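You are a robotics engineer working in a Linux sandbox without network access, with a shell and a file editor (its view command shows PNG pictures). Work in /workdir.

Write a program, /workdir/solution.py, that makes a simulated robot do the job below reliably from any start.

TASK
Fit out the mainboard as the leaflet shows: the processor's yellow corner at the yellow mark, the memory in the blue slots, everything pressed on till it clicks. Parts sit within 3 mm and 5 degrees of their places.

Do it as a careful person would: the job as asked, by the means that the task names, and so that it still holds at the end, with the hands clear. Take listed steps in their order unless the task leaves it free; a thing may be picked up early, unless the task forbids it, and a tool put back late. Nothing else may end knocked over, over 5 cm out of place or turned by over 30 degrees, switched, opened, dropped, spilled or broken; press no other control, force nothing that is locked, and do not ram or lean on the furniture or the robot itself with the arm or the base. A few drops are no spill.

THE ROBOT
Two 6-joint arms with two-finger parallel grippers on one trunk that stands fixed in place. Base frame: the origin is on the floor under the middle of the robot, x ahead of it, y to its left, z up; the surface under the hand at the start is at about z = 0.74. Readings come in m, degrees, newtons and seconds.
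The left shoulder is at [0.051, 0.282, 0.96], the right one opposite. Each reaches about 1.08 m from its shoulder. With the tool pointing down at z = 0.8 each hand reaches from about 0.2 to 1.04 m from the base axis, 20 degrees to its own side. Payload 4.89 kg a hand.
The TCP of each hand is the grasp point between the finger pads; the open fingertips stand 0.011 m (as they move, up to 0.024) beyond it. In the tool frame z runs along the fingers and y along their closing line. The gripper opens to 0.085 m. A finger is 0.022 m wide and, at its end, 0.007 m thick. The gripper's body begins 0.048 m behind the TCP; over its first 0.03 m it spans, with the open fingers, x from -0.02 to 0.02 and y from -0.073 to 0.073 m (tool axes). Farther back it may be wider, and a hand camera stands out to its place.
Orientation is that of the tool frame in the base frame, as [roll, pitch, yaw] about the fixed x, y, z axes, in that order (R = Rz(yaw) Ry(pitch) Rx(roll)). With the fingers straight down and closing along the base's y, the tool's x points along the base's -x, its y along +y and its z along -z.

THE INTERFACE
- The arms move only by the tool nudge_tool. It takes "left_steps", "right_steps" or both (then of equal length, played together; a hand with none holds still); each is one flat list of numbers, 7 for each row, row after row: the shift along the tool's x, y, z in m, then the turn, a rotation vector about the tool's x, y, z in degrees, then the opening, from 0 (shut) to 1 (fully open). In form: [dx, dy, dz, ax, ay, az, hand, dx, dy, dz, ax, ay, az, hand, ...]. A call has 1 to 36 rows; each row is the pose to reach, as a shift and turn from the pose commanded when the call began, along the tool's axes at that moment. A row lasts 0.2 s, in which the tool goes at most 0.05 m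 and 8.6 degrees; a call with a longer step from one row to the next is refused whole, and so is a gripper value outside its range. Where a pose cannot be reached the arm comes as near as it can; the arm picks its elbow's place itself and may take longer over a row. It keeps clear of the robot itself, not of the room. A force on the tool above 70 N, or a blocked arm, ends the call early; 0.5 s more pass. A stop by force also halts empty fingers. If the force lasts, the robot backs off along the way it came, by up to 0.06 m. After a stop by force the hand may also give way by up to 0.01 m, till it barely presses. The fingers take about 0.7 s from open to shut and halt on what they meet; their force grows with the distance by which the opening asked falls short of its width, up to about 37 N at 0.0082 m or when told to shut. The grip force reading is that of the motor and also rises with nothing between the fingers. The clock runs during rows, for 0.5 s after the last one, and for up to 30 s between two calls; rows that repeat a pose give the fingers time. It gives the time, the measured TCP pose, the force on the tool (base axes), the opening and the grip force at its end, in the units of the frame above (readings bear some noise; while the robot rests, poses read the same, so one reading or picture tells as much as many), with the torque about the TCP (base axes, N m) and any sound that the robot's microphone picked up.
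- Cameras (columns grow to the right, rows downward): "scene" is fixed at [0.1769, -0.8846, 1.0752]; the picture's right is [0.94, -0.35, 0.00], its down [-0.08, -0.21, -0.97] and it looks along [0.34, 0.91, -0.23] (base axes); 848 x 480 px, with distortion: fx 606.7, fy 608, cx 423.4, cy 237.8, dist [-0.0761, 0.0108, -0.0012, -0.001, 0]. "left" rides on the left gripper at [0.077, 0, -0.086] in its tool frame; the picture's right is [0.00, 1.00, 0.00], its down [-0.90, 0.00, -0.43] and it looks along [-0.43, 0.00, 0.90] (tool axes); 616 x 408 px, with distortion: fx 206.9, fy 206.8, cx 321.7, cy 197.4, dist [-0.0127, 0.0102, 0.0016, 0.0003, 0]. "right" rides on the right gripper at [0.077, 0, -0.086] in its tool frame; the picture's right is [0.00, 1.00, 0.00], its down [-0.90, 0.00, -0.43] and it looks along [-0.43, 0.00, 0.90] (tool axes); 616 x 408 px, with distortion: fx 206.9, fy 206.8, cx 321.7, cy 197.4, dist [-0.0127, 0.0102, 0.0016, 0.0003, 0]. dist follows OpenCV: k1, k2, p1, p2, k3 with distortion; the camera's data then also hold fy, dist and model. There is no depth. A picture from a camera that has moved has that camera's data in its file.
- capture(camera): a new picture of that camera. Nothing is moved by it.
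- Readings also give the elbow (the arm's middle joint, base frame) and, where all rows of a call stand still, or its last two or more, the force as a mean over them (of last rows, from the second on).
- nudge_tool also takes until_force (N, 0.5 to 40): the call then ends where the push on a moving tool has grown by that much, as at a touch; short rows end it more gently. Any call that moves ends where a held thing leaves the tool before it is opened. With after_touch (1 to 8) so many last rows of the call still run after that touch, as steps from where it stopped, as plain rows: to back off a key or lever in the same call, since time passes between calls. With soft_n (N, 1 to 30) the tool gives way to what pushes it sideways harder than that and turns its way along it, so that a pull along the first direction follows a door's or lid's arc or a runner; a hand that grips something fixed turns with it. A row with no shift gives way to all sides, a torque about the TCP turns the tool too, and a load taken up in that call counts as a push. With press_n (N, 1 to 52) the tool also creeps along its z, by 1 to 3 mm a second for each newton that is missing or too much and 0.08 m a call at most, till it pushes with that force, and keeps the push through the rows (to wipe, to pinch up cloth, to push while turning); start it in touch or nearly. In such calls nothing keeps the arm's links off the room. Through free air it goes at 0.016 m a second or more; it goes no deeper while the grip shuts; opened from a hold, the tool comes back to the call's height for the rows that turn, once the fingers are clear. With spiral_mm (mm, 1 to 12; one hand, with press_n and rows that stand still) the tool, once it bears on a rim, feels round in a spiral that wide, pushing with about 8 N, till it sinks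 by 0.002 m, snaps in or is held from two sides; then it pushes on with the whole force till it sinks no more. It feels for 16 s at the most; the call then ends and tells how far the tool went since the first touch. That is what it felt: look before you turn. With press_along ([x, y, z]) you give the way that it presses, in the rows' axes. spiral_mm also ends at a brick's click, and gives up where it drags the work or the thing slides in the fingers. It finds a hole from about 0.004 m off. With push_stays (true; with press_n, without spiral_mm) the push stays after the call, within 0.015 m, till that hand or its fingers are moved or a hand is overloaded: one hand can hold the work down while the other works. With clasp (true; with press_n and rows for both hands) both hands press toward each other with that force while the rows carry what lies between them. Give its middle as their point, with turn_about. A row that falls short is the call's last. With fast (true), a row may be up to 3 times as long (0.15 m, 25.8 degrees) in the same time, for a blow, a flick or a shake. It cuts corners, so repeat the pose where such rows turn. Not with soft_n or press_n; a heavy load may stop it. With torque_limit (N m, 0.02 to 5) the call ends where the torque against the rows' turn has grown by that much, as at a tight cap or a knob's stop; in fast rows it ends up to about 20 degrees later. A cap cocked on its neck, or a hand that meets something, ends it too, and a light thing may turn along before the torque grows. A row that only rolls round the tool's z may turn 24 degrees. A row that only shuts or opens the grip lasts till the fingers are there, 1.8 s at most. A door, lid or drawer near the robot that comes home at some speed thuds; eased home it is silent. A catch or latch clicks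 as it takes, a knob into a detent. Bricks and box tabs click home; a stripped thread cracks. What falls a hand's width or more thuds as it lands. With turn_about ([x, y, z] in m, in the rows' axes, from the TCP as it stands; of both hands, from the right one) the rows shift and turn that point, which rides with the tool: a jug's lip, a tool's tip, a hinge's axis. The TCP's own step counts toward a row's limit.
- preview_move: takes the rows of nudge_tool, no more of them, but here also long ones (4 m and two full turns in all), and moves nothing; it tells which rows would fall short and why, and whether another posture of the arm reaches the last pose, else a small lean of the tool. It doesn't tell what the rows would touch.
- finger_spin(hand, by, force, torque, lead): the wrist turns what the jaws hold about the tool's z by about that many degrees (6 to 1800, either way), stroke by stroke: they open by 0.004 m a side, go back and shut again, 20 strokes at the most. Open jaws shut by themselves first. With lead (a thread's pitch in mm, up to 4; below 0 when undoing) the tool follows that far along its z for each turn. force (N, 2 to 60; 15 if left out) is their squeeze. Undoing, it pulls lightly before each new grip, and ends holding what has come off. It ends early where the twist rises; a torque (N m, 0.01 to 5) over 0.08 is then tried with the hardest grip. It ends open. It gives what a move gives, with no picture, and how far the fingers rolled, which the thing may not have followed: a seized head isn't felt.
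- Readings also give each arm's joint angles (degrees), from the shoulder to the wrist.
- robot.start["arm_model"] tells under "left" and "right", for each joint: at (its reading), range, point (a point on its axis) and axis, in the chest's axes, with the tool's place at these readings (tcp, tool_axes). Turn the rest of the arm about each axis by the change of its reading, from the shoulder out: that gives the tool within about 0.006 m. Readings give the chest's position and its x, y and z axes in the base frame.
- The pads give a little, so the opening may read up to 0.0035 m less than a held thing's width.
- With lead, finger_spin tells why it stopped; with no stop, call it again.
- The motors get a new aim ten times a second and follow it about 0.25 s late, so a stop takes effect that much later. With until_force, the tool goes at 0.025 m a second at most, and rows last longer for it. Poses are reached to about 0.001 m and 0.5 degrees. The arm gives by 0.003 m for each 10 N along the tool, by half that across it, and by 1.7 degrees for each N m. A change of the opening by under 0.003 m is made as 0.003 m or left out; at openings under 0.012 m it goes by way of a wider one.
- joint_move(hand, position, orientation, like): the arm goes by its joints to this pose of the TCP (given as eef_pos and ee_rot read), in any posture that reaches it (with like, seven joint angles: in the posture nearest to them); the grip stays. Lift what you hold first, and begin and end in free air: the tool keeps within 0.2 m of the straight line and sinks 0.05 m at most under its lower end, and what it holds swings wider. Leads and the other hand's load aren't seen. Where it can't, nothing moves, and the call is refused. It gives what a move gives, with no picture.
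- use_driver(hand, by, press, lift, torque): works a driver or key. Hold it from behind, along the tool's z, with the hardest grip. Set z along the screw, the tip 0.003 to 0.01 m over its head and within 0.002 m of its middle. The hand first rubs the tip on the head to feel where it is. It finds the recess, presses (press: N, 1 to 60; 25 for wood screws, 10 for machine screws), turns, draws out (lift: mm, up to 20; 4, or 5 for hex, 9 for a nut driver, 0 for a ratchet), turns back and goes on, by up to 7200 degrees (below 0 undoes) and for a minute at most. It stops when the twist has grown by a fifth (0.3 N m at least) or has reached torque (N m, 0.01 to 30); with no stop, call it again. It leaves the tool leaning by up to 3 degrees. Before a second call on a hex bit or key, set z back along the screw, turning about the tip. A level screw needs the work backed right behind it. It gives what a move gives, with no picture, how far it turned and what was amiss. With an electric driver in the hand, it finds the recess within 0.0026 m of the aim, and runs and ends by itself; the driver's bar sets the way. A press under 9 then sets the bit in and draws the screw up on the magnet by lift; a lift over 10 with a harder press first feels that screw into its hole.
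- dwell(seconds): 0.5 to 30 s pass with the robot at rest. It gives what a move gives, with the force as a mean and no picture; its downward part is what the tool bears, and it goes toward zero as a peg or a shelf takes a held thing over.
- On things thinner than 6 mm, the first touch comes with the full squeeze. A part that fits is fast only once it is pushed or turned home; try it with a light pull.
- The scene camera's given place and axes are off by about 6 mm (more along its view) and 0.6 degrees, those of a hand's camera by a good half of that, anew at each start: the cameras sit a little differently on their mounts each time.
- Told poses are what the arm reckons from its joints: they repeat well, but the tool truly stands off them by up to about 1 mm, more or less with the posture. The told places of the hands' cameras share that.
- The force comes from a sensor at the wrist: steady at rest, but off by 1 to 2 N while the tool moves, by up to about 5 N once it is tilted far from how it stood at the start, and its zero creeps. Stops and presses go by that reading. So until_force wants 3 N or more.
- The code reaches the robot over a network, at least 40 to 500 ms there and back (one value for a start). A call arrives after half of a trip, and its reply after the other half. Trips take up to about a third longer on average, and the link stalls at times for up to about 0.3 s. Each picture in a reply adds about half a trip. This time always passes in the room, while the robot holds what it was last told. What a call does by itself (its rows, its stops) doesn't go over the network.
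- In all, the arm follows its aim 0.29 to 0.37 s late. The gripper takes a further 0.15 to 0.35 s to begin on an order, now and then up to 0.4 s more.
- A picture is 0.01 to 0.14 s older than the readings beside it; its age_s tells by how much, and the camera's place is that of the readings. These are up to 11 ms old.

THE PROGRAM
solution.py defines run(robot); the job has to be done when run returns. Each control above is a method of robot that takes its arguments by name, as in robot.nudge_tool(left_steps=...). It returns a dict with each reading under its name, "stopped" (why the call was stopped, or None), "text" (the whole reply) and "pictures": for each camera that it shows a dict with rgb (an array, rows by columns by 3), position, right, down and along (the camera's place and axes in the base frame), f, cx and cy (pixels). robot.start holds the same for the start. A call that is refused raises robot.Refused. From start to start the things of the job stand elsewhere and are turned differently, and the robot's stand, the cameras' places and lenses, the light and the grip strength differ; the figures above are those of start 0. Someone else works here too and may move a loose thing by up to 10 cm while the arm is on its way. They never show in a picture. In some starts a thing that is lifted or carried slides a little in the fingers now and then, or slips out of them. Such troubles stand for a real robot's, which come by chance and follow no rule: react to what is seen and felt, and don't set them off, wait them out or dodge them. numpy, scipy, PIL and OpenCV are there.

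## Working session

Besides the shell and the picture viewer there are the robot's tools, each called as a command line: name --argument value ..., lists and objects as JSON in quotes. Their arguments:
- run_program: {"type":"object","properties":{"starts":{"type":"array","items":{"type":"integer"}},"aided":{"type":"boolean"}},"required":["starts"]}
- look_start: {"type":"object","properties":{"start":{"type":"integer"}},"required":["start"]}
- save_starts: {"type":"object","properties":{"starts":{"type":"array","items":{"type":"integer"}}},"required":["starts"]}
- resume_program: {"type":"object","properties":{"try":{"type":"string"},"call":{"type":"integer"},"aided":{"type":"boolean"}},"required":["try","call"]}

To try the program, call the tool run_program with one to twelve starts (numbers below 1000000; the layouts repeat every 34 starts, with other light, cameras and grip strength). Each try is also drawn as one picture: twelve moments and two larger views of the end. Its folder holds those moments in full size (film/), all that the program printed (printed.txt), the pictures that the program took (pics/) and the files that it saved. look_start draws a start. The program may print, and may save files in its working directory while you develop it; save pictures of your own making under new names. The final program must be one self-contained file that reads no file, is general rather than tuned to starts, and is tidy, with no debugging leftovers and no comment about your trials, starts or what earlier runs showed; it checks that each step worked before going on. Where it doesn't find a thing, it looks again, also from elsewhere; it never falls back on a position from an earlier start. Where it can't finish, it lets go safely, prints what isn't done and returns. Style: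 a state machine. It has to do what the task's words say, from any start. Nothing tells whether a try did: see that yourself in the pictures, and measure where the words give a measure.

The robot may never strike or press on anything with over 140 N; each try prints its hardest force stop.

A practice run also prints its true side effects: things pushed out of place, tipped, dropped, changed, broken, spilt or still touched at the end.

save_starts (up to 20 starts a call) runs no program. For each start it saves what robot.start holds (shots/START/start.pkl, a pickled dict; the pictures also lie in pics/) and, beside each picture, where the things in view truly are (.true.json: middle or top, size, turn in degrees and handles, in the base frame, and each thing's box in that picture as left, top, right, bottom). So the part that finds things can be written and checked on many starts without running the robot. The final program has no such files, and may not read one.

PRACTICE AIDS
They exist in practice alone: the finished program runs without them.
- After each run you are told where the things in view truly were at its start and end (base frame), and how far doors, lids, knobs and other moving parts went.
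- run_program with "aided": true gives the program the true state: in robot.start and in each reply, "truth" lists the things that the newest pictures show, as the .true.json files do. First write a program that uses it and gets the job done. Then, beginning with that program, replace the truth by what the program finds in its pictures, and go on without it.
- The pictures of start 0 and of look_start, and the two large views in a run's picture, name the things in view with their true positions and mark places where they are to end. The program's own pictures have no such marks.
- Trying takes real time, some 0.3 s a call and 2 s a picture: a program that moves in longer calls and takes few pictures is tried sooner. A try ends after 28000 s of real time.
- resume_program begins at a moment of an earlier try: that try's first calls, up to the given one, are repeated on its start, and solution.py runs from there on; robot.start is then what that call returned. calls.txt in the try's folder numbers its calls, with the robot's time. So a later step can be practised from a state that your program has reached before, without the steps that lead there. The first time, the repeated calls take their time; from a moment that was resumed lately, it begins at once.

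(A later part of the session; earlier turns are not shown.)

```bash
cd /workdir/dev; cat src/b2_marks.py src/c1_vision.py src/c2_search.py
```

```text
# Small bright components on the mainboard that serve as fiducials.
FIDUCIALS = np.array([(x, y, 0) for x, y in [
    (-116.2, 67.0), (-115.8, 84.2), (-112.7, 89.3), (-109.7, -110.2), (-109.4, 108.9),
    (-107.8, -94.5), (-107.4, -70.1), (-103.0, -43.8), (-99.5, -55.1), (-96.7, -1.1),
    (-96.0, 104.4), (-92.8, -6.6), (-91.8, -39.4), (-90.5, 35.2), (-86.4, 46.2), (-84.6, 35.4),
    (-82.7, -30.6), (-80.0, -24.3), (-79.8, 32.9), (-78.8, 57.7), (-77.6, 51.8), (-75.9, 106.8),
    (-74.4, 64.7), (-74.4, -10.6), (-72.2, 109.0), (-71.0, 76.5), (-70.9, 25.9), (-70.2, 39.7),
    (-69.1, -21.8), (-67.2, 45.9), (-66.0, 79.4), (-64.0, -19.7), (-63.4, 48.4), (-59.9, -30.0),
    (-57.6, -18.1), (-50.6, -93.9), (-50.0, -90.0), (-49.7, -49.0), (-48.8, -84.6),
    (-46.9, -89.2), (-45.9, 112.8), (-43.3, -69.6), (-42.7, -75.4), (-40.9, -60.0),
    (-39.6, 108.8), (-38.5, 1.7), (-35.3, 21.8), (-35.2, -56.8), (-30.6, -47.5), (-29.9, -15.4),
    (-26.6, -8.8), (-23.1, -14.0), (-16.9, 24.4), (-16.7, 19.6), (-16.5, -9.2), (-14.3, -21.8),
    (-13.1, -109.4), (-12.7, 18.7), (-7.6, -110.2), (-6.8, 4.5), (-6.5, -16.9), (-1.5, -13.8),
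    (-0.5, -110.1), (-0.1, 4.0), (2.7, -2.1), (8.3, -1.9), (8.7, -52.8), (11.9, 44.3),
    (13.6, -29.1), (16.4, -40.6), (17.0, -33.7), (18.9, -113.4), (22.4, 47.9), (22.4, -45.4),
    (26.5, 53.4), (28.8, -49.8), (29.2, 47.2), (33.6, 41.1), (36.7, 30.2), (41.1, 38.4),
    (41.7, -52.2), (44.6, -49.5), (48.2, -28.0), (52.4, 40.1), (53.4, -29.7), (56.6, 38.4),
    (63.4, 28.1), (64.3, 34.8), (64.7, 13.7), (74.6, -20.5), (75.5, 0.3), (76.3, -16.6),
    (81.4, 6.3), (90.2, -110.1),
]])


# ----------------------------------------------------------------------------------- vision

Fit = namedtuple('Fit', 'pose quality')
quality = attrgetter('quality')


def camera_pose(picture):
    pose = shift(*np.multiply(picture['position'], 1000))
    axes = np.column_stack([picture[name] for name in ('right', 'down', 'along')])
    pose[:3, :3] = Rotation.from_matrix(axes).as_matrix()
    return pose


def evenly_sharp(rgb):
    """Smooths a picture's grain, and sharpens it by as much as its edges are soft."""
    grey = rgb.mean(2)
    edges = cv2.Canny(grey.astype(np.uint8), 60, 120) > 0
    crisp, soft = (np.hypot(cv2.Sobel(image, -1, 1, 0), cv2.Sobel(image, -1, 0, 1))[edges] + 1
                   for image in (grey, cv2.GaussianBlur(grey, (0, 0), 1.2)))
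    amount = np.interp(np.median([*crisp / soft, 2]), (1.45, 1.7, 2.05), (1.6, 0.7, 0.1))
    rgb = cv2.GaussianBlur(rgb, (0, 0), 0.6)
    return rgb + np.float32(amount) * (rgb - cv2.GaussianBlur(rgb, (0, 0), 1.2))


class View:
    """An undistorted, white-balanced picture, where it was taken from, and the hands in it."""

    def __init__(self, picture, pose, gains, hands):
        self.focal = float(picture['f'])
        self.centre = np.array([picture['cx'], picture['cy']], float)
        ideal = np.array([[self.focal, 0, picture['cx']], [0, self.focal, picture['cy']], [0, 0, 1]])
        lens = ideal.copy()
        lens[1, 1] = picture.get('fy', self.focal)
        rgb = np.asarray(picture['rgb'], np.float32)
        self.size = np.array(rgb.shape[1::-1])
        maps = cv2.initUndistortRectifyMap(lens, np.array(picture.get('dist', [0] * 5), float),
                                           None, ideal, rgb.shape[1::-1], cv2.CV_32FC1)
        self.rgb = cv2.remap(evenly_sharp(rgb) * np.float32(gains), *maps, cv2.INTER_CUBIC,
                             borderMode=cv2.BORDER_REPLICATE)
        self.pose, self.hands = pose, hands

    def masked(self, bodies):
        """A copy in which some more bodies count as covered."""
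        view = copy(self)
        view.hands = [*self.hands, *bodies]
        vars(view).pop('open_pixels', None)
        return view

    @property
    def eye(self):
        return spot(self.pose)

    def pixels(self, local):
        """Pixel positions of points given in the camera's frame."""
        return self.centre + self.focal * local[..., :2] / np.maximum(local[..., 2:], 1.0)

    def project(self, points):
        return self.pixels(carry(inv(self.pose), points))

    def rays(self, pixels):
        return np.c_[(pixels - self.centre) / self.focal, np.ones(len(pixels))] @ self.pose[:3, :3].T

    def on_level(self, pixels, z):
        rays = self.rays(pixels)
        return self.eye + rays * (z - self.eye[Z]) / np.minimum(rays[:, 2:], -0.01)

    def grain(self, points):
        """The size of a pixel at some points."""
        return np.maximum((points - self.eye) @ self.pose[:3, Z], 20.0) / self.focal

    @cached_property
    def edge_distance(self):
        edges = cv2.Canny(np.clip(self.rgb, 0, 255).astype(np.uint8), 30, 60)
        return cv2.distanceTransform(255 - edges, cv2.DIST_L2, 3)

    @cached_property
    def open_pixels(self):
        """A coarse mask of the pixels that no hand covers."""
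        columns, rows = np.meshgrid(*(np.arange(2, n + 2, 4) for n in self.size))
        far = self.eye + 600 * self.rays(np.c_[columns.ravel(), rows.ravel()])
        return ~hidden(self.eye, far, self.hands).reshape(rows.shape)

    def framed(self, pixels):
        return np.all((pixels > 3) & (pixels < self.size - 4), -1)

    def shows(self, pixels):
        cell = np.clip(pixels, 0, self.size - 1).astype(int) >> 2
        return self.framed(pixels) & self.open_pixels[cell[..., 1], cell[..., 0]]

    def colours(self, pixels):
        flat = np.clip(pixels, -9, 9999).astype(np.float32).reshape(len(pixels), -1, 2)
        found = cv2.remap(self.rgb, flat, None, cv2.INTER_LINEAR, borderMode=cv2.BORDER_REPLICATE)
        return found.reshape(pixels.shape[:-1] + (3,))

    @cached_property
    def specks(self):
        """Pixel positions of the small bright components on green circuit board."""
        red = self.rgb[..., 0]
        blob = cv2.GaussianBlur(red, (0, 0), 0.8) - cv2.GaussianBlur(red, (0, 0), 2.4)
        ground = cv2.medianBlur(np.clip(self.rgb, 0, 255).astype(np.uint8), 9).astype(int)
        green = ground[..., 1] > np.maximum(ground[..., 0] + 12, ground[..., 2] + 8)
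        green = cv2.erode(green.astype(np.uint8), np.ones((5, 5)), borderValue=0)
        v, u = np.nonzero((blob == cv2.dilate(blob, np.ones((5, 5)))) & (blob > 9) & (green > 0))
        return np.c_[u + summit(blob[v, u - 1], blob[v, u], blob[v, u + 1]),
                     v + summit(blob[v - 1, u], blob[v, u], blob[v + 1, u])]


def summit(before, peak, after):
    """Where the parabola through three neighbouring samples has its top."""
    return np.clip((after - before) / np.maximum(2 * (2 * peak - before - after), 1e-6), -0.5, 0.5)


def contrast(first, second):
    return norm(first - second, axis=-1) / (norm(first + second, axis=-1) / 2 + 40)


def edge_likeness(inside, outside, inner, outer):
    """How well the colours on the two sides of edges fit the tones expected there."""
    same = likeness(outside, inner) * (inner < TONE['grey'])
    beyond = np.where(outer == TONE['other'], 1 - 0.6 * same, likeness(outside, outer))
    return likeness(inside, inner) * (0.3 + 0.7 * beyond)


def rough_scores(shape, poses, views, play, stride=1):
    """A quick measure, from 0 to 1, of how well each of many poses explains the views."""
    if len(poses) > 1000 * stride:
        return np.concatenate([rough_scores(shape, half, views, play, stride)
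                               for half in np.array_split(poses, 2)])
    directions, columns = shape.aspects
    columns = [column[:, ::stride] for column in columns]
    faces, edges, weight = np.zeros((3, len(poses)))
    for view in views:
        local = inv(view.pose) @ poses
        middle = spot(local, shape.middle)
        seen = np.flatnonzero(view.shows(view.pixels(middle)))
        if not len(seen):
            continue
        local, middle = local[seen], middle[seen]
        aspect = np.argmin(np.einsum('ni,nij->nj', middle, local[:, :3, :3]) @ directions.T, 1)
        points, across, inner, outer, surface, tones = (column[aspect] for column in columns)
        gap = across * np.maximum(1.3 * middle[:, Z] / view.focal, play)[:, None, None]
        pixels = view.pixels(carry(local, np.hstack([points - gap, points + gap, surface])))
        inside, outside, face = np.split(view.colours(pixels), 3, 1)
        shown = view.shows(pixels[:, -tones.shape[1]:])
        sharp = np.minimum(contrast(inside, outside) / 0.35, 1)
        faces[seen] += np.mean(likeness(face, tones) * shown, 1)
        edges[seen] += np.mean(sharp * edge_likeness(inside, outside, inner, outer), 1)
        weight[seen] += shown.mean(1)
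    weight = np.maximum(weight, min(len(views), 2) * 0.9)
    return faces / weight * (0.2 + 0.8 * edges / weight)


def climb(shape, poses, views, spread, rounds=10, brood=24):
    """Improves each pose by random steps that shrink from round to round."""
    random = np.random.default_rng(0)
    rows = np.arange(len(poses))
    for scale in np.geomspace(1, 0.15, rounds):
        steps = random.normal(size=(len(poses), brood, 6)) * spread * scale
        steps *= random.random(steps.shape) < 0.6
        steps[:, 0] = 0
        trials = stepped(poses[:, None], steps, shape.middle)
        scores = rough_scores(shape, trials.reshape(-1, 4, 4), views, spread[X] * scale)
        scores = scores.reshape(len(poses), brood)
        poses = trials[rows, scores.argmax(1)]
    return poses, scores.max(1)


class EdgeSearch:
    """A shape's outline in one view, with the picture's edges that lie across each point."""

    OFFSETS = np.arange(-18, 19) * 0.5

    def __init__(self, view, shape, pose, blockers):
        self.view = view
        grain = view.grain(spot(pose, shape.middle))
        line = shape.outline(spot(inv(pose), view.eye), 0.9 * grain)
        sides = [carry(pose, line.points + way * grain * line.across) for way in (-1.5, 1.5)]
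        pixels = view.project(carry(pose, line.points))
        covered = hidden(view.eye, np.vstack(sides), [*blockers, *view.hands]).reshape(2, -1)
        keep = view.framed(pixels) & ~covered.any(0)
        self.points, self.pixels = line.points[keep], pixels[keep]
        self.share = keep.sum() / max(len(keep), 1)
        if not keep.any():
            return
        along = unit(np.cross(carry(pose, self.points) - view.eye, (sides[1] - sides[0])[keep]))
        tangent = unit(view.project(carry(pose, self.points) + along) - self.pixels)
        self.normals = np.c_[tangent[:, 1], -tangent[:, 0]]
        track = self.pixels[:, None] + self.normals[:, None] * self.OFFSETS[:, None]
        left, right = (view.colours(track + way * tangent[:, None]) for way in (-0.7, 0.7))
        colour = (left + right) / 2
        slope = norm(colour[:, 3:-1] - colour[:, 1:-3], axis=-1)
        before, slope, after = slope[:, :-2], slope[:, 1:-1], slope[:, 2:]
        self.places = self.OFFSETS[3:-3] + 0.5 * summit(before, slope, after)
        step = contrast(colour[:, 4:-2], colour[:, 2:-4]) - 0.7 * contrast(left, right)[:, 3:-3]
        fitting = edge_likeness(colour[:, :-6], colour[:, 6:],
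                                line.inner[keep, None], line.outer[keep, None])
        self.merits = ((slope >= before) & (slope > after)) * np.clip(step / 0.12 - 0.12, 0, 1)
        self.merits = self.merits * (0.1 + 0.9 * fitting)

    def pull(self, pose, pivot, blur):
        """Jacobian, pixel misses and weights of the outline points under a pose."""
        world = carry(pose, self.points)
        local = carry(inv(self.view.pose), world)
        now = np.sum((self.view.pixels(local) - self.pixels) * self.normals, 1)
        misses = self.places - now[:, None]
        weights = self.merits * np.exp(-0.5 * (misses / blur) ** 2)
        miss = np.sum(weights ** 2 * misses, 1) / (np.sum(weights ** 2, 1) + 1e-9)
        depth = local[:, 2:]
        slope = np.c_[self.normals, -np.sum(self.normals * local[:, :2] / depth, 1)]
        slope = slope * self.view.focal / depth @ self.view.pose[:3, :3].T
        return np.c_[slope, np.cross(world - spot(pose, pivot), slope)], miss, weights.max(1)


def doubt(shifts, turns, frame=np.eye(4)):
    """The information matrix of a pose known to so many mm and degrees along a frame's axes."""
    axes = np.kron(np.eye(2), frame[:3, :3])
    sigma = np.r_[np.broadcast_to(shifts, 3), np.radians(np.broadcast_to(turns, 3))]
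    return axes @ np.diag(sigma ** -2.0) @ axes.T


def refine(shape, pose, views, blockers, prior=None, blurs=(4.0, 2.0, 1.0)):
    """Draws a shape's outline onto the pictures' edges; prior is a pose and its information."""
    expected, information = prior or (pose, doubt(8, 15))
    for blur in blurs:
        searches = [EdgeSearch(view, shape, pose, blockers) for view in views]
        searches = [search for search in searches if len(search.points)]
        if not searches:
            return Fit(pose, 0.0)
        for width in blur * np.array([1, 1, 0.85, 0.7, 0.7]):
            pulls = [search.pull(pose, shape.middle, width) for search in searches]
            slopes, misses, weights = (np.concatenate(column) for column in zip(*pulls))
            weighted = slopes.T * weights / max(width, 1.0) ** 2
            total = weighted @ slopes + information
            drift = step_between(pose, expected, shape.middle)
            pose = stepped(pose, np.linalg.solve(total, weighted @ misses + information @ drift),
                           shape.middle)
    agreement = [colour_agreement(shape, pose, search.view, blockers) for search in searches]
    shown = min(sum(search.share for search in searches) / min(len(views), 2), 1)
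    return Fit(pose, weights.sum() / (len(weights) + 8) * np.sqrt(shown)
               * np.mean(np.concatenate(agreement + [[0.5]])))


def colour_agreement(shape, pose, view, blockers):
    """How well the picture's colours fit at those surface points that the view shows."""
    points, tones = shape.surface(spot(inv(pose), view.eye), 16)
    points = carry(pose, points)
    pixels = view.project(points)
    keep = view.framed(pixels) & ~hidden(view.eye, points, [*blockers, *view.hands])
    return likeness(view.colours(pixels[keep]), tones[keep]) if keep.any() else np.zeros(0)


SLOT_DEPTH = 14    # how deep an upright part may stand in a rack or a seat


def attitudes(symmetry=1, fallen=False):
    """Ways in which a thing may be turned: upright, or else on any face and leaning too."""
    leans = [shift()]
    if fallen:
        spins = np.arange(0, 360 / symmetry, 90)
        leans += [turn('x', angle) @ turn('z', spin) for angle in (45, 90, 135) for spin in spins]
        leans.append(turn('x', 180))
    return [turn('z', yaw) @ lean for lean in leans
            for yaw in np.arange(0, 360 / (symmetry if abs(lean[Z, Z]) > 0.99 else 1), 15)]


def promising(shape, points, views):
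    """Which points have one of a shape's main tones, and edges around them, in most views."""
    share = np.bincount(shape.aspects[1][-1].ravel()) / shape.aspects[1][-1].size
    votes, seen = np.zeros((2, len(points)))
    for view in views:
        pixels = view.project(points)
        shown = np.flatnonzero(view.shows(pixels))
        if len(shown):
            column, row = pixels[shown].round().astype(int).T
            fitting = np.max([likeness(view.rgb[row, column], tone)
                              for tone in np.flatnonzero(share > 0.15)], 0)
            near_edge = view.edge_distance[row, column] < 0.7 * shape.radius / view.grain(points[shown])
            votes[shown] += (fitting > 0.4) & near_edge
            seen[shown] += 1
    return votes > 0.6 * seen


def distinct(shape, poses, scores, count):
    """The best of many poses, leaving out near copies and crowds in one place."""
    order = np.argsort(-scores)[:4000]
    poses, chosen = poses[order], []
    middles, crowd = spot(poses, shape.middle), np.zeros(len(order))
    while len(chosen) < count and crowd.min() < 1:
        best = np.argmax(crowd < 1)
        chosen.append(poses[best])
        near = norm(middles - middles[best], axis=1) < 0.6 * shape.radius
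        alike = np.sum(poses[:, :3, :3] * poses[best, :3, :3], (1, 2)) > 2.7
        crowd += near * np.where(alike, 1, 2.5 / count)
    return np.array(chosen)


def lattice(reach, spacing):
    """Level offsets in a square grid."""
    across = [np.arange(-(r // spacing), r // spacing + 1) * spacing for r in np.broadcast_to(reach, 2)]
    return np.stack(np.meshgrid(*across, [0.0]), -1).reshape(-1, 3)


def shifted(pose, offsets):
    poses = np.tile(pose, (len(offsets), 1, 1))
    poses[:, :3, 3] += offsets
    return poses


def best_fits(shape, poses, views, blockers, play, upright):
    """Sifts poses that may be off by `play` down to a few fits that run into nothing else."""
    if not len(poses):
        return []
    for stride, keep in ((8, 20000), (3, 3000)):
        if len(poses) > keep:
            poses = poses[np.argsort(-rough_scores(shape, poses, views, play, stride))[:keep]]
    poses = distinct(shape, poses, rough_scores(shape, poses, views, play), 30)
    spread = [play, play] + ([0, 0, 0] if upright else [3, 0.2, 0.2]) + [0.12]
    poses = distinct(shape, *climb(shape, poses, views, np.array(spread)), 10)
    information = doubt((10, 10, 1), (0.3, 0.3, 10)) if upright else doubt(8, 15)
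    fits = [refine(shape, pose, views, blockers, (pose, information)) for pose in poses]
    drawn = [shift(z=SLOT_DEPTH * (tilt_of(fit.pose) < 30)) @ fit.pose for fit in fits]
    return [fit for fit, pose in zip(fits, drawn) if clearance(Body(shape, pose), blockers, 0) > -4]


def search(shape, views, blockers, centre, reach, ways, levels):
    """Fits of a shape that rests on one of some levels within reach of a centre, best first."""
    upright = all(tilt_of(way) < 1 for way in ways)
    twins = [Body(shape.wrapping, body.pose) for body in blockers if body.shape is shape]
    if twins:
        views = [view.masked(twins) for view in views]
    spacing = max(3.5, shape.radius / 7)
    grid = lattice(reach, spacing) + [centre[X], centre[Y], 0]

    @lru_cache(None)
    def middles(height):
        points = grid + [0, 0, height]
        return points[promising(shape, points, views)]

    poses = []
    for way, level in product(ways, levels):
        height = level - carry(way, shape.corners - shape.middle)[:, Z].min()
        poses.append(shifted(way, middles(round(height)) - spot(way, shape.middle)))
    fits = best_fits(shape, np.concatenate(poses), views, blockers, spacing / 2, upright)
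    if fits:
        qualities = np.array([fit.quality for fit in fits])
        for pose in distinct(shape, np.array([fit.pose for fit in fits]), qualities, 2):
            turned = [stepped(pose, [0, 0, 0, 0, 0, k * np.pi / 2], shape.middle) for k in range(4)]
            nearby = lattice(0.6 * shape.radius, spacing / 3)
            poses = np.concatenate([shifted(start, nearby) for start in turned])
            fits += best_fits(shape, poses, views, blockers, spacing / 5, upright)
    return sorted(fits, key=quality, reverse=True)


def ripple(shape, pose, view):
    """How much more a view shows a shape's upper part striped along its x than across it."""
    *halves, top = shape.corners.max(0)
    grid = np.meshgrid(*(np.arange(-half / 2, half / 2, 1.2) for half in halves), [0.85 * top],
                       indexing='ij')
    pixels = view.project(carry(pose, np.stack(grid, -1)[:, :, 0]))
    grey = view.colours(pixels).mean(-1)
    stripes = np.abs(np.diff(grey, 2, Y)).mean() - np.abs(np.diff(grey, 2, X)).mean()
    return stripes * view.shows(pixels).mean()


def glint(shape, pose, view):
    """How much a view shows one half of a shape's -x side lighter than the other."""
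    left, near, _ = shape.corners.min(0)
    points = carry(pose, np.array([(left, y, shape.middle[Z]) for y in np.linspace(0.7, -0.7, 20) * near]))
    pixels = view.project(points)
    first, second = view.colours(pixels)[:, 0].reshape(2, -1).mean(1)
    facing = max(pose[:3, X] @ unit(points.mean(0) - view.eye) - 0.2, 0)
    return facing * (first - second - 12) * view.shows(pixels).all()


def right_way_round(kind, pose, views, blockers):
    """Of the turns that give a part the same outline, the one that its marks and fins show."""
    shape = kind.shape
    flips = [shift(), shift(z=2 * shape.middle[Z]) @ turn('x', 180)][:1 + kind.reversible]
    if tilt_of(pose) < 60 or (kind.finned and tilt_of(pose) > 150):
        flips = [min(flips, key=lambda flip: tilt_of(pose @ flip))]
    poses = np.array([pose @ flip @ turn('z', 360 * k / kind.lookalikes) for flip in flips
                      for k in range(max(kind.lookalikes // kind.symmetry, 1))])
    evidence = 4 * poses[:, Z, Z] + 2 * (np.arange(len(poses)) == 0)
    for view in views:
        points = carry(pose, shape.surface(spot(inv(pose), view.eye), 70)[0])
        pixels = view.project(points)
        area = cv2.contourArea(cv2.convexHull(pixels.astype(np.float32))) / len(points)
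        shown = view.framed(pixels) & ~hidden(view.eye, points, [*blockers, *view.hands])
        for index, back in enumerate(inv(poses)):
            tones = shape.cast(spot(back, view.eye), carry(back, points))[1]
            evidence[index] += (3 * ripple(shape, poses[index], view) if kind.finned
                                else area * likeness(view.colours(pixels), tones)[shown].sum())
            evidence[index] += kind.wired and glint(shape, poses[index], view)
    return poses[evidence.argmax()]
```

```bash
cd /workdir/dev; cat src/d_hand.py src/e_board.py src/f_bench.py src/g_plan.py
```

```text
# ------------------------------------------------------------------------------------ hands

# A hand's frame is the tool frame turned so that z points up and x ahead with the fingers down.
UPRIGHT = turn('y', 180)
SPAN = 85.0


class Setback(Exception):
    """A step did not go as planned."""


def fingertip(opening):
    """How far the fingertips stand beyond the TCP."""
    return np.sqrt(57.5 ** 2 - (opening / 2 - 5.5) ** 2) - 33.7


def gripper(opening):
    """The shape of a hand with its camera and wrist."""
    return gripper_shape(round(2 * float(np.clip(opening, 0, SPAN))) / 2)


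@lru_cache(None)
def gripper_shape(opening):
    inner, tip = opening / 2, -fingertip(opening)
    elbow = (62 + 0.07 * opening, 64 + 0.28 * opening)
    sections = [
        (11, [(inner, tip), (inner + 7, tip), (inner + 7, tip + 38), (inner, tip + 38)]),
        (8, [(inner + 6, tip + 4), (inner + 9, tip + 4), (inner + 15, tip + 25),
             (inner + 15, tip + 40), (inner + 6, tip + 40)]),
        (15, [(inner + 1, tip + 38), (inner + 16, tip + 37), (inner + 32, tip + 47), elbow,
              (elbow[0] - 8, elbow[1] + 12), (8, 80)])]
    fingers = [prism([(side * y, z) for y, z in section], (-half, half), axis=X)
               for half, section in sections for side in (1, -1)]
    return Shape(*fingers, box(20, 28, (48, 80)), drum(42, (66, 150), sides=8),
                 drum(58, (150, 300), sides=8), box((-105, 54), 20, (80, 128)))


class Hand:
    """One arm with its gripper and camera."""

    ARM_LENGTH, WRIST_OFFSET, WRIST_LINK, TOOL_LENGTH = 817.0, 134.0, 100.0, 242.0
    GIVE = 0.7    # at most so many mm for each newton

    def __init__(self, robot, side):
        self.robot, self.side = robot, side
        self.outward = 1 if side == 'left' else -1
        base = np.add(robot.start['arm_model'][side]['point'][0], robot.start['chest position'])
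        self.shoulder = base * 1000
        self.frame = np.eye(4)    # takes this arm's readings into the frame shared by both arms
        self.mount = np.eye(4)    # how the camera sits off its given place
        self.other = self.load = None
        self.table_colours, self.clicks = [], 0
        self.read(robot.start)
        self.opening = min(self.width, SPAN)

    def read(self, reply):
        position = np.multiply(reply[self.side + '_eef_pos'], 1000)
        self.reading = shift(*position) @ turn('xyz', reply[self.side + '_ee_rot']) @ UPRIGHT
        self.width = reply[self.side + '_grip_width'] * 1000
        self.force = np.array(reply[self.side + '_contact_force'])
        self.stopped = reply['stopped']
        self.clicks += any(line.startswith('heard') and ('snap' in line or 'click' in line)
                           for line in reply['text'].splitlines())

    @property
    def pose(self):
        return self.frame @ self.reading

    @property
    def body(self):
        return Body(gripper(self.width), self.pose)

    def reaches(self, pose):
        """Whether the arm can take a pose without stretching out or twisting to its limit."""
        wrist = spot(pose, (0, 0, self.TOOL_LENGTH)) - self.shoulder
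        radius = np.hypot(wrist[X], wrist[Y])
        if radius < 1.5 * self.WRIST_OFFSET or abs(yaw_of(pose)) > 140:
            return False
        heading = np.arctan2(wrist[Y], wrist[X]) + self.outward * np.arcsin(self.WRIST_OFFSET / radius)
        lateral = np.array([-np.sin(heading), np.cos(heading), 0])
        link = unit(np.cross(lateral, pose[:3, Z]))
        stretch = norm(wrist - lateral * (wrist @ lateral) - self.WRIST_LINK * link)
        return (130 < stretch < self.ARM_LENGTH - 8 and link @ pose[:3, X] > -0.95
                and abs(lateral @ pose[:3, Z]) < 0.95)

    def play(self, poses, **limits):
        """Passes through poses, a row each, reckoned from where the hand stands."""
        tool, rows = inv(self.pose @ UPRIGHT), []
        for pose in poses:
            step = step_between(np.eye(4), tool @ pose @ UPRIGHT)
            rows += [*step[:3] / 1000, *np.degrees(step[3:]), self.opening / SPAN]
        reply = self.robot.nudge_tool(**{self.side + '_steps': list(map(float, rows))}, **limits)
        for hand in (self, self.other):
            hand.read(reply)
        load = self.load or self.other.load
        if load and load.holder.width < 0.5:
            load.hand_to(None)
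            raise Setback('it slipped out of the fingers')
        if load and 'left the tool' in str(self.stopped):
            raise Setback('it is slipping')

    def move(self, target, pace=40.0):
        """Moves smoothly along a straight line through free air."""
        start = self.pose
        distance, angle = apart(start, target)
        angle = max(angle, abs(yaw_of(target) - yaw_of(start)))
        cruise = int(np.ceil(max(distance / pace, angle / 7, 1)))
        if cruise > 22:
            self.move(blend(start, target, 0.5), pace)
            return self.move(target, pace)
        speeds = np.convolve(np.ones(cruise), np.ones(3 if distance > 8 or angle > 4 else 1))
        self.play([blend(start, target, share) for share in speeds.cumsum() / speeds.sum()] + [target])
        distance, angle = apart(self.pose, target)
        if self.stopped or distance > 6 or angle > 3:
            raise Setback(self.stopped or 'the arm fell short of its aim')

    def settle(self, target):
        """Goes to a target close by, as exactly as the joints allow."""
        for _ in range(3):
            miss = step_between(self.pose, target)
            if norm(miss[:2]) < 0.45 and abs(miss[Z]) < 1 and np.degrees(norm(miss[3:])) < 0.35:
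                break
            self.move(target)

    def feel(self, depth, force, way=(0, 0, -1), slow=24.0):
        """Moves by up to `depth`, the last of it slowly, and tells whether it met something."""
        start, way, brisk = self.pose, np.array(way), max(depth - slow, 0)
        depths = np.r_[np.linspace(0, brisk, int(np.ceil(brisk / 15)) + 1)[1:],
                       np.linspace(brisk, depth, int(np.ceil((depth - brisk) / 1.5)) + 1)[1:], depth]
        self.play([shift(*way * d) @ start for d in depths], until_force=force)
        if self.stopped:
            return True
        flex = depth - way @ (spot(self.pose) - spot(start))
        bearing = flex > 2 and way @ self.force < -4
        if bearing:
            self.play([shift(*-way * flex) @ self.pose] * 2)
        return bearing

    def press(self, gap, force):
        """Closes a gap downward, leans on with a force and eases off again."""
        self.feel(gap + self.GIVE * force, force, slow=36)

    def grip(self, opening):
        self.opening = float(np.clip(opening, 0, SPAN))
        self.play([self.pose] * 2)

    def look(self):
        picture = self.robot.capture(camera=self.side)['pictures'][self.side]
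        self.table_colours.append(table_colour(picture['rgb']))
        gains = TABLE_GREY / np.median(self.table_colours, 0)
        pose = self.frame @ camera_pose(picture) @ self.mount
        return View(picture, pose, gains, [self.body, self.other.body])


def blend(start, end, share):
    """A hand pose between two others; the yaw never passes through the back."""
    yaws = np.array([yaw_of(start), yaw_of(end)])
    leans = [step_between(turn('z', yaw), pose) for yaw, pose in zip(yaws, (start, end))]
    weights = np.array([1 - share, share])
    return stepped(turn('z', weights @ yaws), weights @ leans)


def table_colour(rgb):
    """The commonest light colour in the half of a picture that looks down at the table."""
    colours = np.asarray(rgb, float)[:len(rgb) // 2:4, ::4].reshape(-1, 3)
    colours = colours[colours.min(1) >= np.percentile(colours.min(1), 65)]
    colour = np.median(colours, 0)
    for _ in range(4):
        distance = norm(colours - colour, axis=1)
        colour = np.median(colours[distance <= np.median(distance)], 0)
    return np.maximum(colour, 1)


# ------------------------------------------------------------------- the board as a yardstick

def match_fiducials(view, board, play):
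    """Pairs the board's fiducials with a view's specks, which may be off by `play`."""
    pixels = view.specks
    found = carry(inv(board), view.on_level(pixels, spot(board)[Z]))[:, :2]
    offsets = (FIDUCIALS[None, :, :2] - found[:, None]).reshape(-1, 2)
    offsets = offsets[norm(offsets, axis=1) < play]
    if len(offsets) < 8:
        return FIDUCIALS[:0], pixels[:0]
    votes = cKDTree(offsets).query_ball_point(offsets, 1.2, return_length=True)
    mapped, rows = found + offsets[votes.argmax()], np.c_[found, np.ones(len(found))]
    for tolerance in (1.6, 1.3, 1.0, 0.9):
        distance, index = cKDTree(FIDUCIALS[:, :2]).query(mapped)
        close = distance < tolerance
        if close.sum() < 8:
            return FIDUCIALS[:0], pixels[:0]
        mapped = rows @ np.linalg.lstsq(rows[close], FIDUCIALS[index[close], :2], rcond=None)[0]
    return FIDUCIALS[index[close]], pixels[close]


def solve(misses, sigmas):
    """The small step, of about the given size, that leaves the least pixel misses."""
    def residuals(scaled):
        miss = misses(scaled * sigmas).ravel() / 0.3
        return np.r_[miss / (1 + (miss / 2) ** 2) ** 0.25, scaled]

    return least_squares(residuals, np.zeros(len(sigmas))).x * sigmas


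def calibrate(views, board):
    """How a camera sits off its given place, and the board's pose, from views of the board."""
    mount = np.eye(4)
    for play in (18, 5):
        pairs = [(view, *match_fiducials(view, board, play)) for view in views]
        pairs = [pair for pair in pairs if len(pair[1]) >= 40]
        if len(pairs) < 3:
            raise Setback('the mainboard is not seen well enough')

        def misses(step):
            change, pose = stepped(np.eye(4), step[:6]), stepped(board, step[6:])
            return np.vstack([view.pixels(carry(inv(view.pose @ change) @ pose, points)) - pixels
                              for view, points, pixels in pairs])

        step = solve(misses, np.array([4, 4, 4, 0.01, 0.01, 0.01, 10, 10, 5, 1e-5, 1e-5, 0.03]))
        change, board = stepped(np.eye(4), step[:6]), levelled(stepped(board, step[6:]))
        mount = mount @ change
        for view in views:
            view.pose = view.pose @ change
    return mount, board


def register(view, board):
    """Corrects a view's pose by the fiducials that it shows, and tells the correction."""
    points, pixels = match_fiducials(view, board, 5)

    def misses(step):
        return view.pixels(carry(inv(stepped(view.pose, step)) @ board, points)) - pixels

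    given = view.pose
    view.pose = stepped(given, solve(misses, np.array([0.7] * 3 + [0.002] * 3)))
    return view.pose @ inv(given)


# -------------------------------------------------------------------------------- the bench

TABLE = Shape(box(2000, 2000, (-50, 0), 'plain'))


@dataclass(eq=False)
class Part:
    """One part; its place is told in the frame of the hand that holds it, if any does."""

    kind: Kind
    place: np.ndarray
    holder: Hand = None
    seated: bool = False

    @property
    def pose(self):
        return self.holder.pose @ self.place if self.holder else self.place

    @pose.setter
    def pose(self, pose):
        self.place = inv(self.holder.pose) @ pose if self.holder else pose

    @property
    def body(self):
        return Body(self.kind.shape, self.pose)

    @property
    def middle(self):
        return spot(self.pose, self.kind.shape.middle)

    def hand_to(self, hand):
        pose = self.pose
        if self.holder:
            self.holder.load = None
        if hand:
            hand.load = self
        self.holder, self.pose = hand, pose


class Bench:
    """What is known of the things on the table, and safe ways for the hands among them."""

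    def __init__(self, robot):
        self.hands = left, right = Hand(robot, 'left'), Hand(robot, 'right')
        left.other, right.other = right, left
        self.table, self.board = 740.0, None
        self.fixtures, self.parts = [], []

    def things(self, without=None):
        parts = [part.body for part in self.parts if part is not without]
        return [Body(TABLE, shift(z=self.table)), *self.fixtures, *parts]

    def nearer_hand(self, point):
        return min(self.hands, key=lambda hand: norm(hand.shoulder - point))

    def is_free(self, hand, start, end, margin):
        """Whether a hand and its load keep a margin on the straight way between two poses."""
        others = [*self.things(hand.load), hand.other.body]
        if norm((spot(end) - spot(start))[:2]) > 150:
            # Long ways keep above what may have been moved or has not been found yet.
            others.append(Body(TABLE, shift(z=self.table + (45 if self.parts else 100))))
        distance, angle = apart(start, end)
        for share in np.linspace(0, 1, int(np.ceil(distance / 15 + angle / 8)) + 1):
            pose = blend(start, end, share)
            moving = [Body(gripper(max(hand.width, hand.opening)), pose)]
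            if hand.load:
                moving.append(Body(hand.load.kind.shape, pose @ hand.load.place))
            if any(clearance(body, others, margin) < margin for body in moving):
                return False
        return True

    def travel(self, hand, target):
        """Goes to a pose by the lowest free way: straight, or up, across and down again."""
        start, pace = hand.pose, 25 if hand.load else 40
        if self.is_free(hand, start, target, 20):
            return hand.move(target, pace)
        top = max(spot(start)[Z], spot(target)[Z])
        for lift, detour in sorted(product(range(0, 270, 30), (0, 80, 160)), key=sum):
            up, over = (shift(z=top + lift - spot(pose)[Z]) @ pose for pose in (start, target))
            way = [up, shift(-detour) @ blend(up, over, 0.5), over] if detour else [up, over]
            if (all(map(hand.reaches, way[1:]))
                    and all(self.is_free(hand, *leg, 20) for leg in zip(way, way[1:]))
                    and self.is_free(hand, over, target, 0)):
                for pose in (*way, target):
                    if max(apart(hand.pose, pose)) > 2:
                        hand.move(pose, pace)
                return None
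        raise Setback('no free way leads there')

    def rest(self, hand):
        """Takes a hand out of the way, to its own side."""
        pose = shift(420, hand.outward * 480, self.table + 260)
        if apart(hand.pose, pose)[0] > 10:
            self.travel(hand, pose)


# --------------------------------------------------------------------------------- planning

APPROACH = 45.0    # from how far back the fingers come straight at a part
ROOM = 4.0         # a gap beside the fingers that is good enough

# A grasp is the hand's pose in a part's frame; a stand adds the hand and the part's own pose.
Grasp = namedtuple('Grasp', 'hold width cost')
Stand = namedtuple('Stand', 'cost hand grasp pose opening')
# A part goes from a stand to its seat, to the table to be taken anew, or to a taker in the air.
Route = namedtuple('Route', 'start goal final taker', defaults=[False, None])


@lru_cache(None)
def grasps_of(kind):
    """All the ways to hold a part: each grip, pitched, off centre and less deep."""
    grasps, part = [], [Body(kind.shape, shift())]
    for (rank, grip), flip, pitch, along, share in product(
            enumerate(kind.grips), (0, 180), range(-180, 180, 15), (0, -4, 4, -8, 8), (1, 0.6)):
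        hold = (grip.frame @ turn('z', flip) @ turn('y', pitch)
                @ shift(along, 0, fingertip(grip.width) - share * grip.depth))
        if clearance(Body(gripper(grip.width + 1.5), hold), part, 1) > 0.2:
            lesser = rank > 0 and abs(grip.width - kind.grips[0].width) > 2
            grasps.append(Grasp(hold, grip.width, 3 * lesser + (along / 6) ** 2 + 3 * (1 - share)))
    return grasps


def strain(hand, poses):
    """How awkward poses are for a hand: leaning, twisted, or over on the other hand's side."""
    across = np.maximum(-hand.outward * poses[..., Y, 3], 0)
    cost = (tilt_of(poses) / 22) ** 2 + (yaw_of(poses) / 110) ** 2 + across / 150
    return np.where((tilt_of(poses) < 68) & (across < 300), cost, np.inf)


class Site:
    """A place at which a part is taken or left, in any one of some poses."""

    def __init__(self, poses, slacks, others):
        self.poses, self.slacks, self.others = np.array(poses), slacks, others

    def gap(self, pose, opening):
        return clearance(Body(gripper(opening), pose), self.others, ROOM)

    def stand(self, hand, grasp):
        """The best way for a hand to hold the part here by a grasp, if there is one."""
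        strains, best = strain(hand, self.poses @ grasp.hold), Stand(np.inf, hand, grasp, None, 0)
        for index in np.argsort(strains):
            if strains[index] >= best.cost:
                break
            at = self.poses[index] @ grasp.hold
            if not (all(map(hand.reaches, (at, at @ shift(z=APPROACH), shift(z=90) @ at)))
                    and self.gap(at, grasp.width) > 0.4):
                continue
            for slack in self.slacks:
                opening = min(grasp.width + slack, SPAN)
                gap = min(self.gap(at @ shift(z=back), opening) for back in (0, 12, 28, APPROACH))
                cost = strains[index] + (ROOM - gap) / 2 + 8 / slack - 8 / self.slacks[0]
                if gap > 0.4 and cost < best.cost:
                    best = Stand(cost, hand, grasp, self.poses[index], opening)
        return best


def cheapest(holds, sites, count=1):
    """The stands at all of some sites for those pairs of hand and grasp that cost the least."""
    bounds = [grasp.cost + sum(strain(hand, site.poses @ grasp.hold).min() for site in sites)
              for hand, grasp in holds]
    ranked = []
    for index in np.argsort(bounds):
        if bounds[index] >= (ranked[-1][0] if len(ranked) == count else np.inf):
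            break
        (hand, grasp), stands = holds[index], []
        for site in sites:
            stands.append(site.stand(hand, grasp))
            if stands[-1].pose is None:
                break
        else:
            ranked.append((grasp.cost + sum(stand.cost for stand in stands), stands))
            ranked = sorted(ranked, key=lambda entry: entry[0])[:count]
    return [stands for _, stands in ranked]


def free_patch(bench, part):
    """A bare spot of the table, among the fixtures, that both hands reach."""
    corners = np.vstack([body.bounds for body in bench.fixtures if body.shape is not LEAFLET])
    low, high = corners.min(0)[:2], corners.max(0)[:2]
    probe, others = Shape(box(1, 1, (2, 120))), bench.things(part)[1:]
    spots = lattice((high - low) / 2 - 20, 15) + [*(low + high) / 2, bench.table]

    def merit(point):
        room = clearance(Body(probe, shift(*point)), others, part.kind.shape.radius + 45)
        reached = sum(hand.reaches(shift(z=130) @ shift(*point)) and hand.outward * point[Y] > -270
                      for hand in bench.hands)
        return room + 25 * reached - norm(point - spot(bench.board)) / 30

    return shift(*max(spots, key=merit))


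def meeting(bench, part, giver, taker):
    """Stands in the air at which one hand can take a part over from the other, if any."""
    def side_by_side(first, second):
        still = [Body(gripper(second.width), second.hold)]
        return all(clearance(Body(gripper(first.width + slack), first.hold @ shift(z=back)),
                             still, 3) >= 2.5 for slack, back in ((0, 0), (12, 0), (12, 20), (12, 40)))

    for spin in part.kind.turns:
        grasps = giver.grasp, taker.grasp._replace(hold=spin @ taker.grasp.hold)
        if not (side_by_side(*grasps) and side_by_side(*grasps[::-1])):
            continue
        first, second = (grasp.hold[:3, Z] for grasp in grasps)
        up, left, attitude = unit(first + second), unit(first - second) * giver.hand.outward, shift()
        if norm(up) < 0.5 or norm(left) < 0.5:
            continue
        attitude[:3, :3] = np.cross(left, up), left, up
        for yaw in (0, 30, -30, 60, -60):
            pose = bench.board @ shift(-60, 0, 140) @ turn('z', yaw) @ attitude
            site = Site([pose @ shift(*-part.kind.shape.middle)], [12], bench.things(part))
            stands = site.stand(giver.hand, grasps[0]), site.stand(taker.hand, grasps[1])
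            if all(stand.cost < np.inf for stand in stands):
                return stands
    return None


def plan_route(bench, part, seat, holds):
    """The next leg of a part's way to its seat, for one of some pairs of hand and grasp."""
    kind, others = part.kind, bench.things(part)
    source = [] if part.holder else [Site(part.pose @ kind.turns, (22, 13, 7), others)]
    goal = Site(shift(z=kind.catch) @ seat @ kind.turns, [kind.slack], others)
    for stands in cheapest(holds, [*source, goal]):
        return Route(stands[0], stands[-1], final=True)
    if kind.stands:
        patch = free_patch(bench, part)
        table = Site([patch @ turn('z', yaw) for yaw in range(0, 360, 45)], [kind.slack + 6], others)
        for stands in cheapest(holds, [*source, table]):
            return Route(stands[0], stands[-1])
    givers = [Stand(0, *holds[0], None, 0)] if part.holder else [
        stand for stand, in cheapest(holds, source, 40)]
    takers = [stand for hand in bench.hands
              for stand, in cheapest(list(product([hand], grasps_of(kind))), [goal], 80)]
    pairs = [pair for pair in product(givers, takers) if pair[0].hand is not pair[1].hand]
    for giver, taker in sorted(pairs, key=lambda pair: sum(s.cost + s.grasp.cost for s in pair)):
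        stands = meeting(bench, part, giver, taker)
        if stands:
            return Route(giver, stands[0], taker=stands[1])
    return None
```

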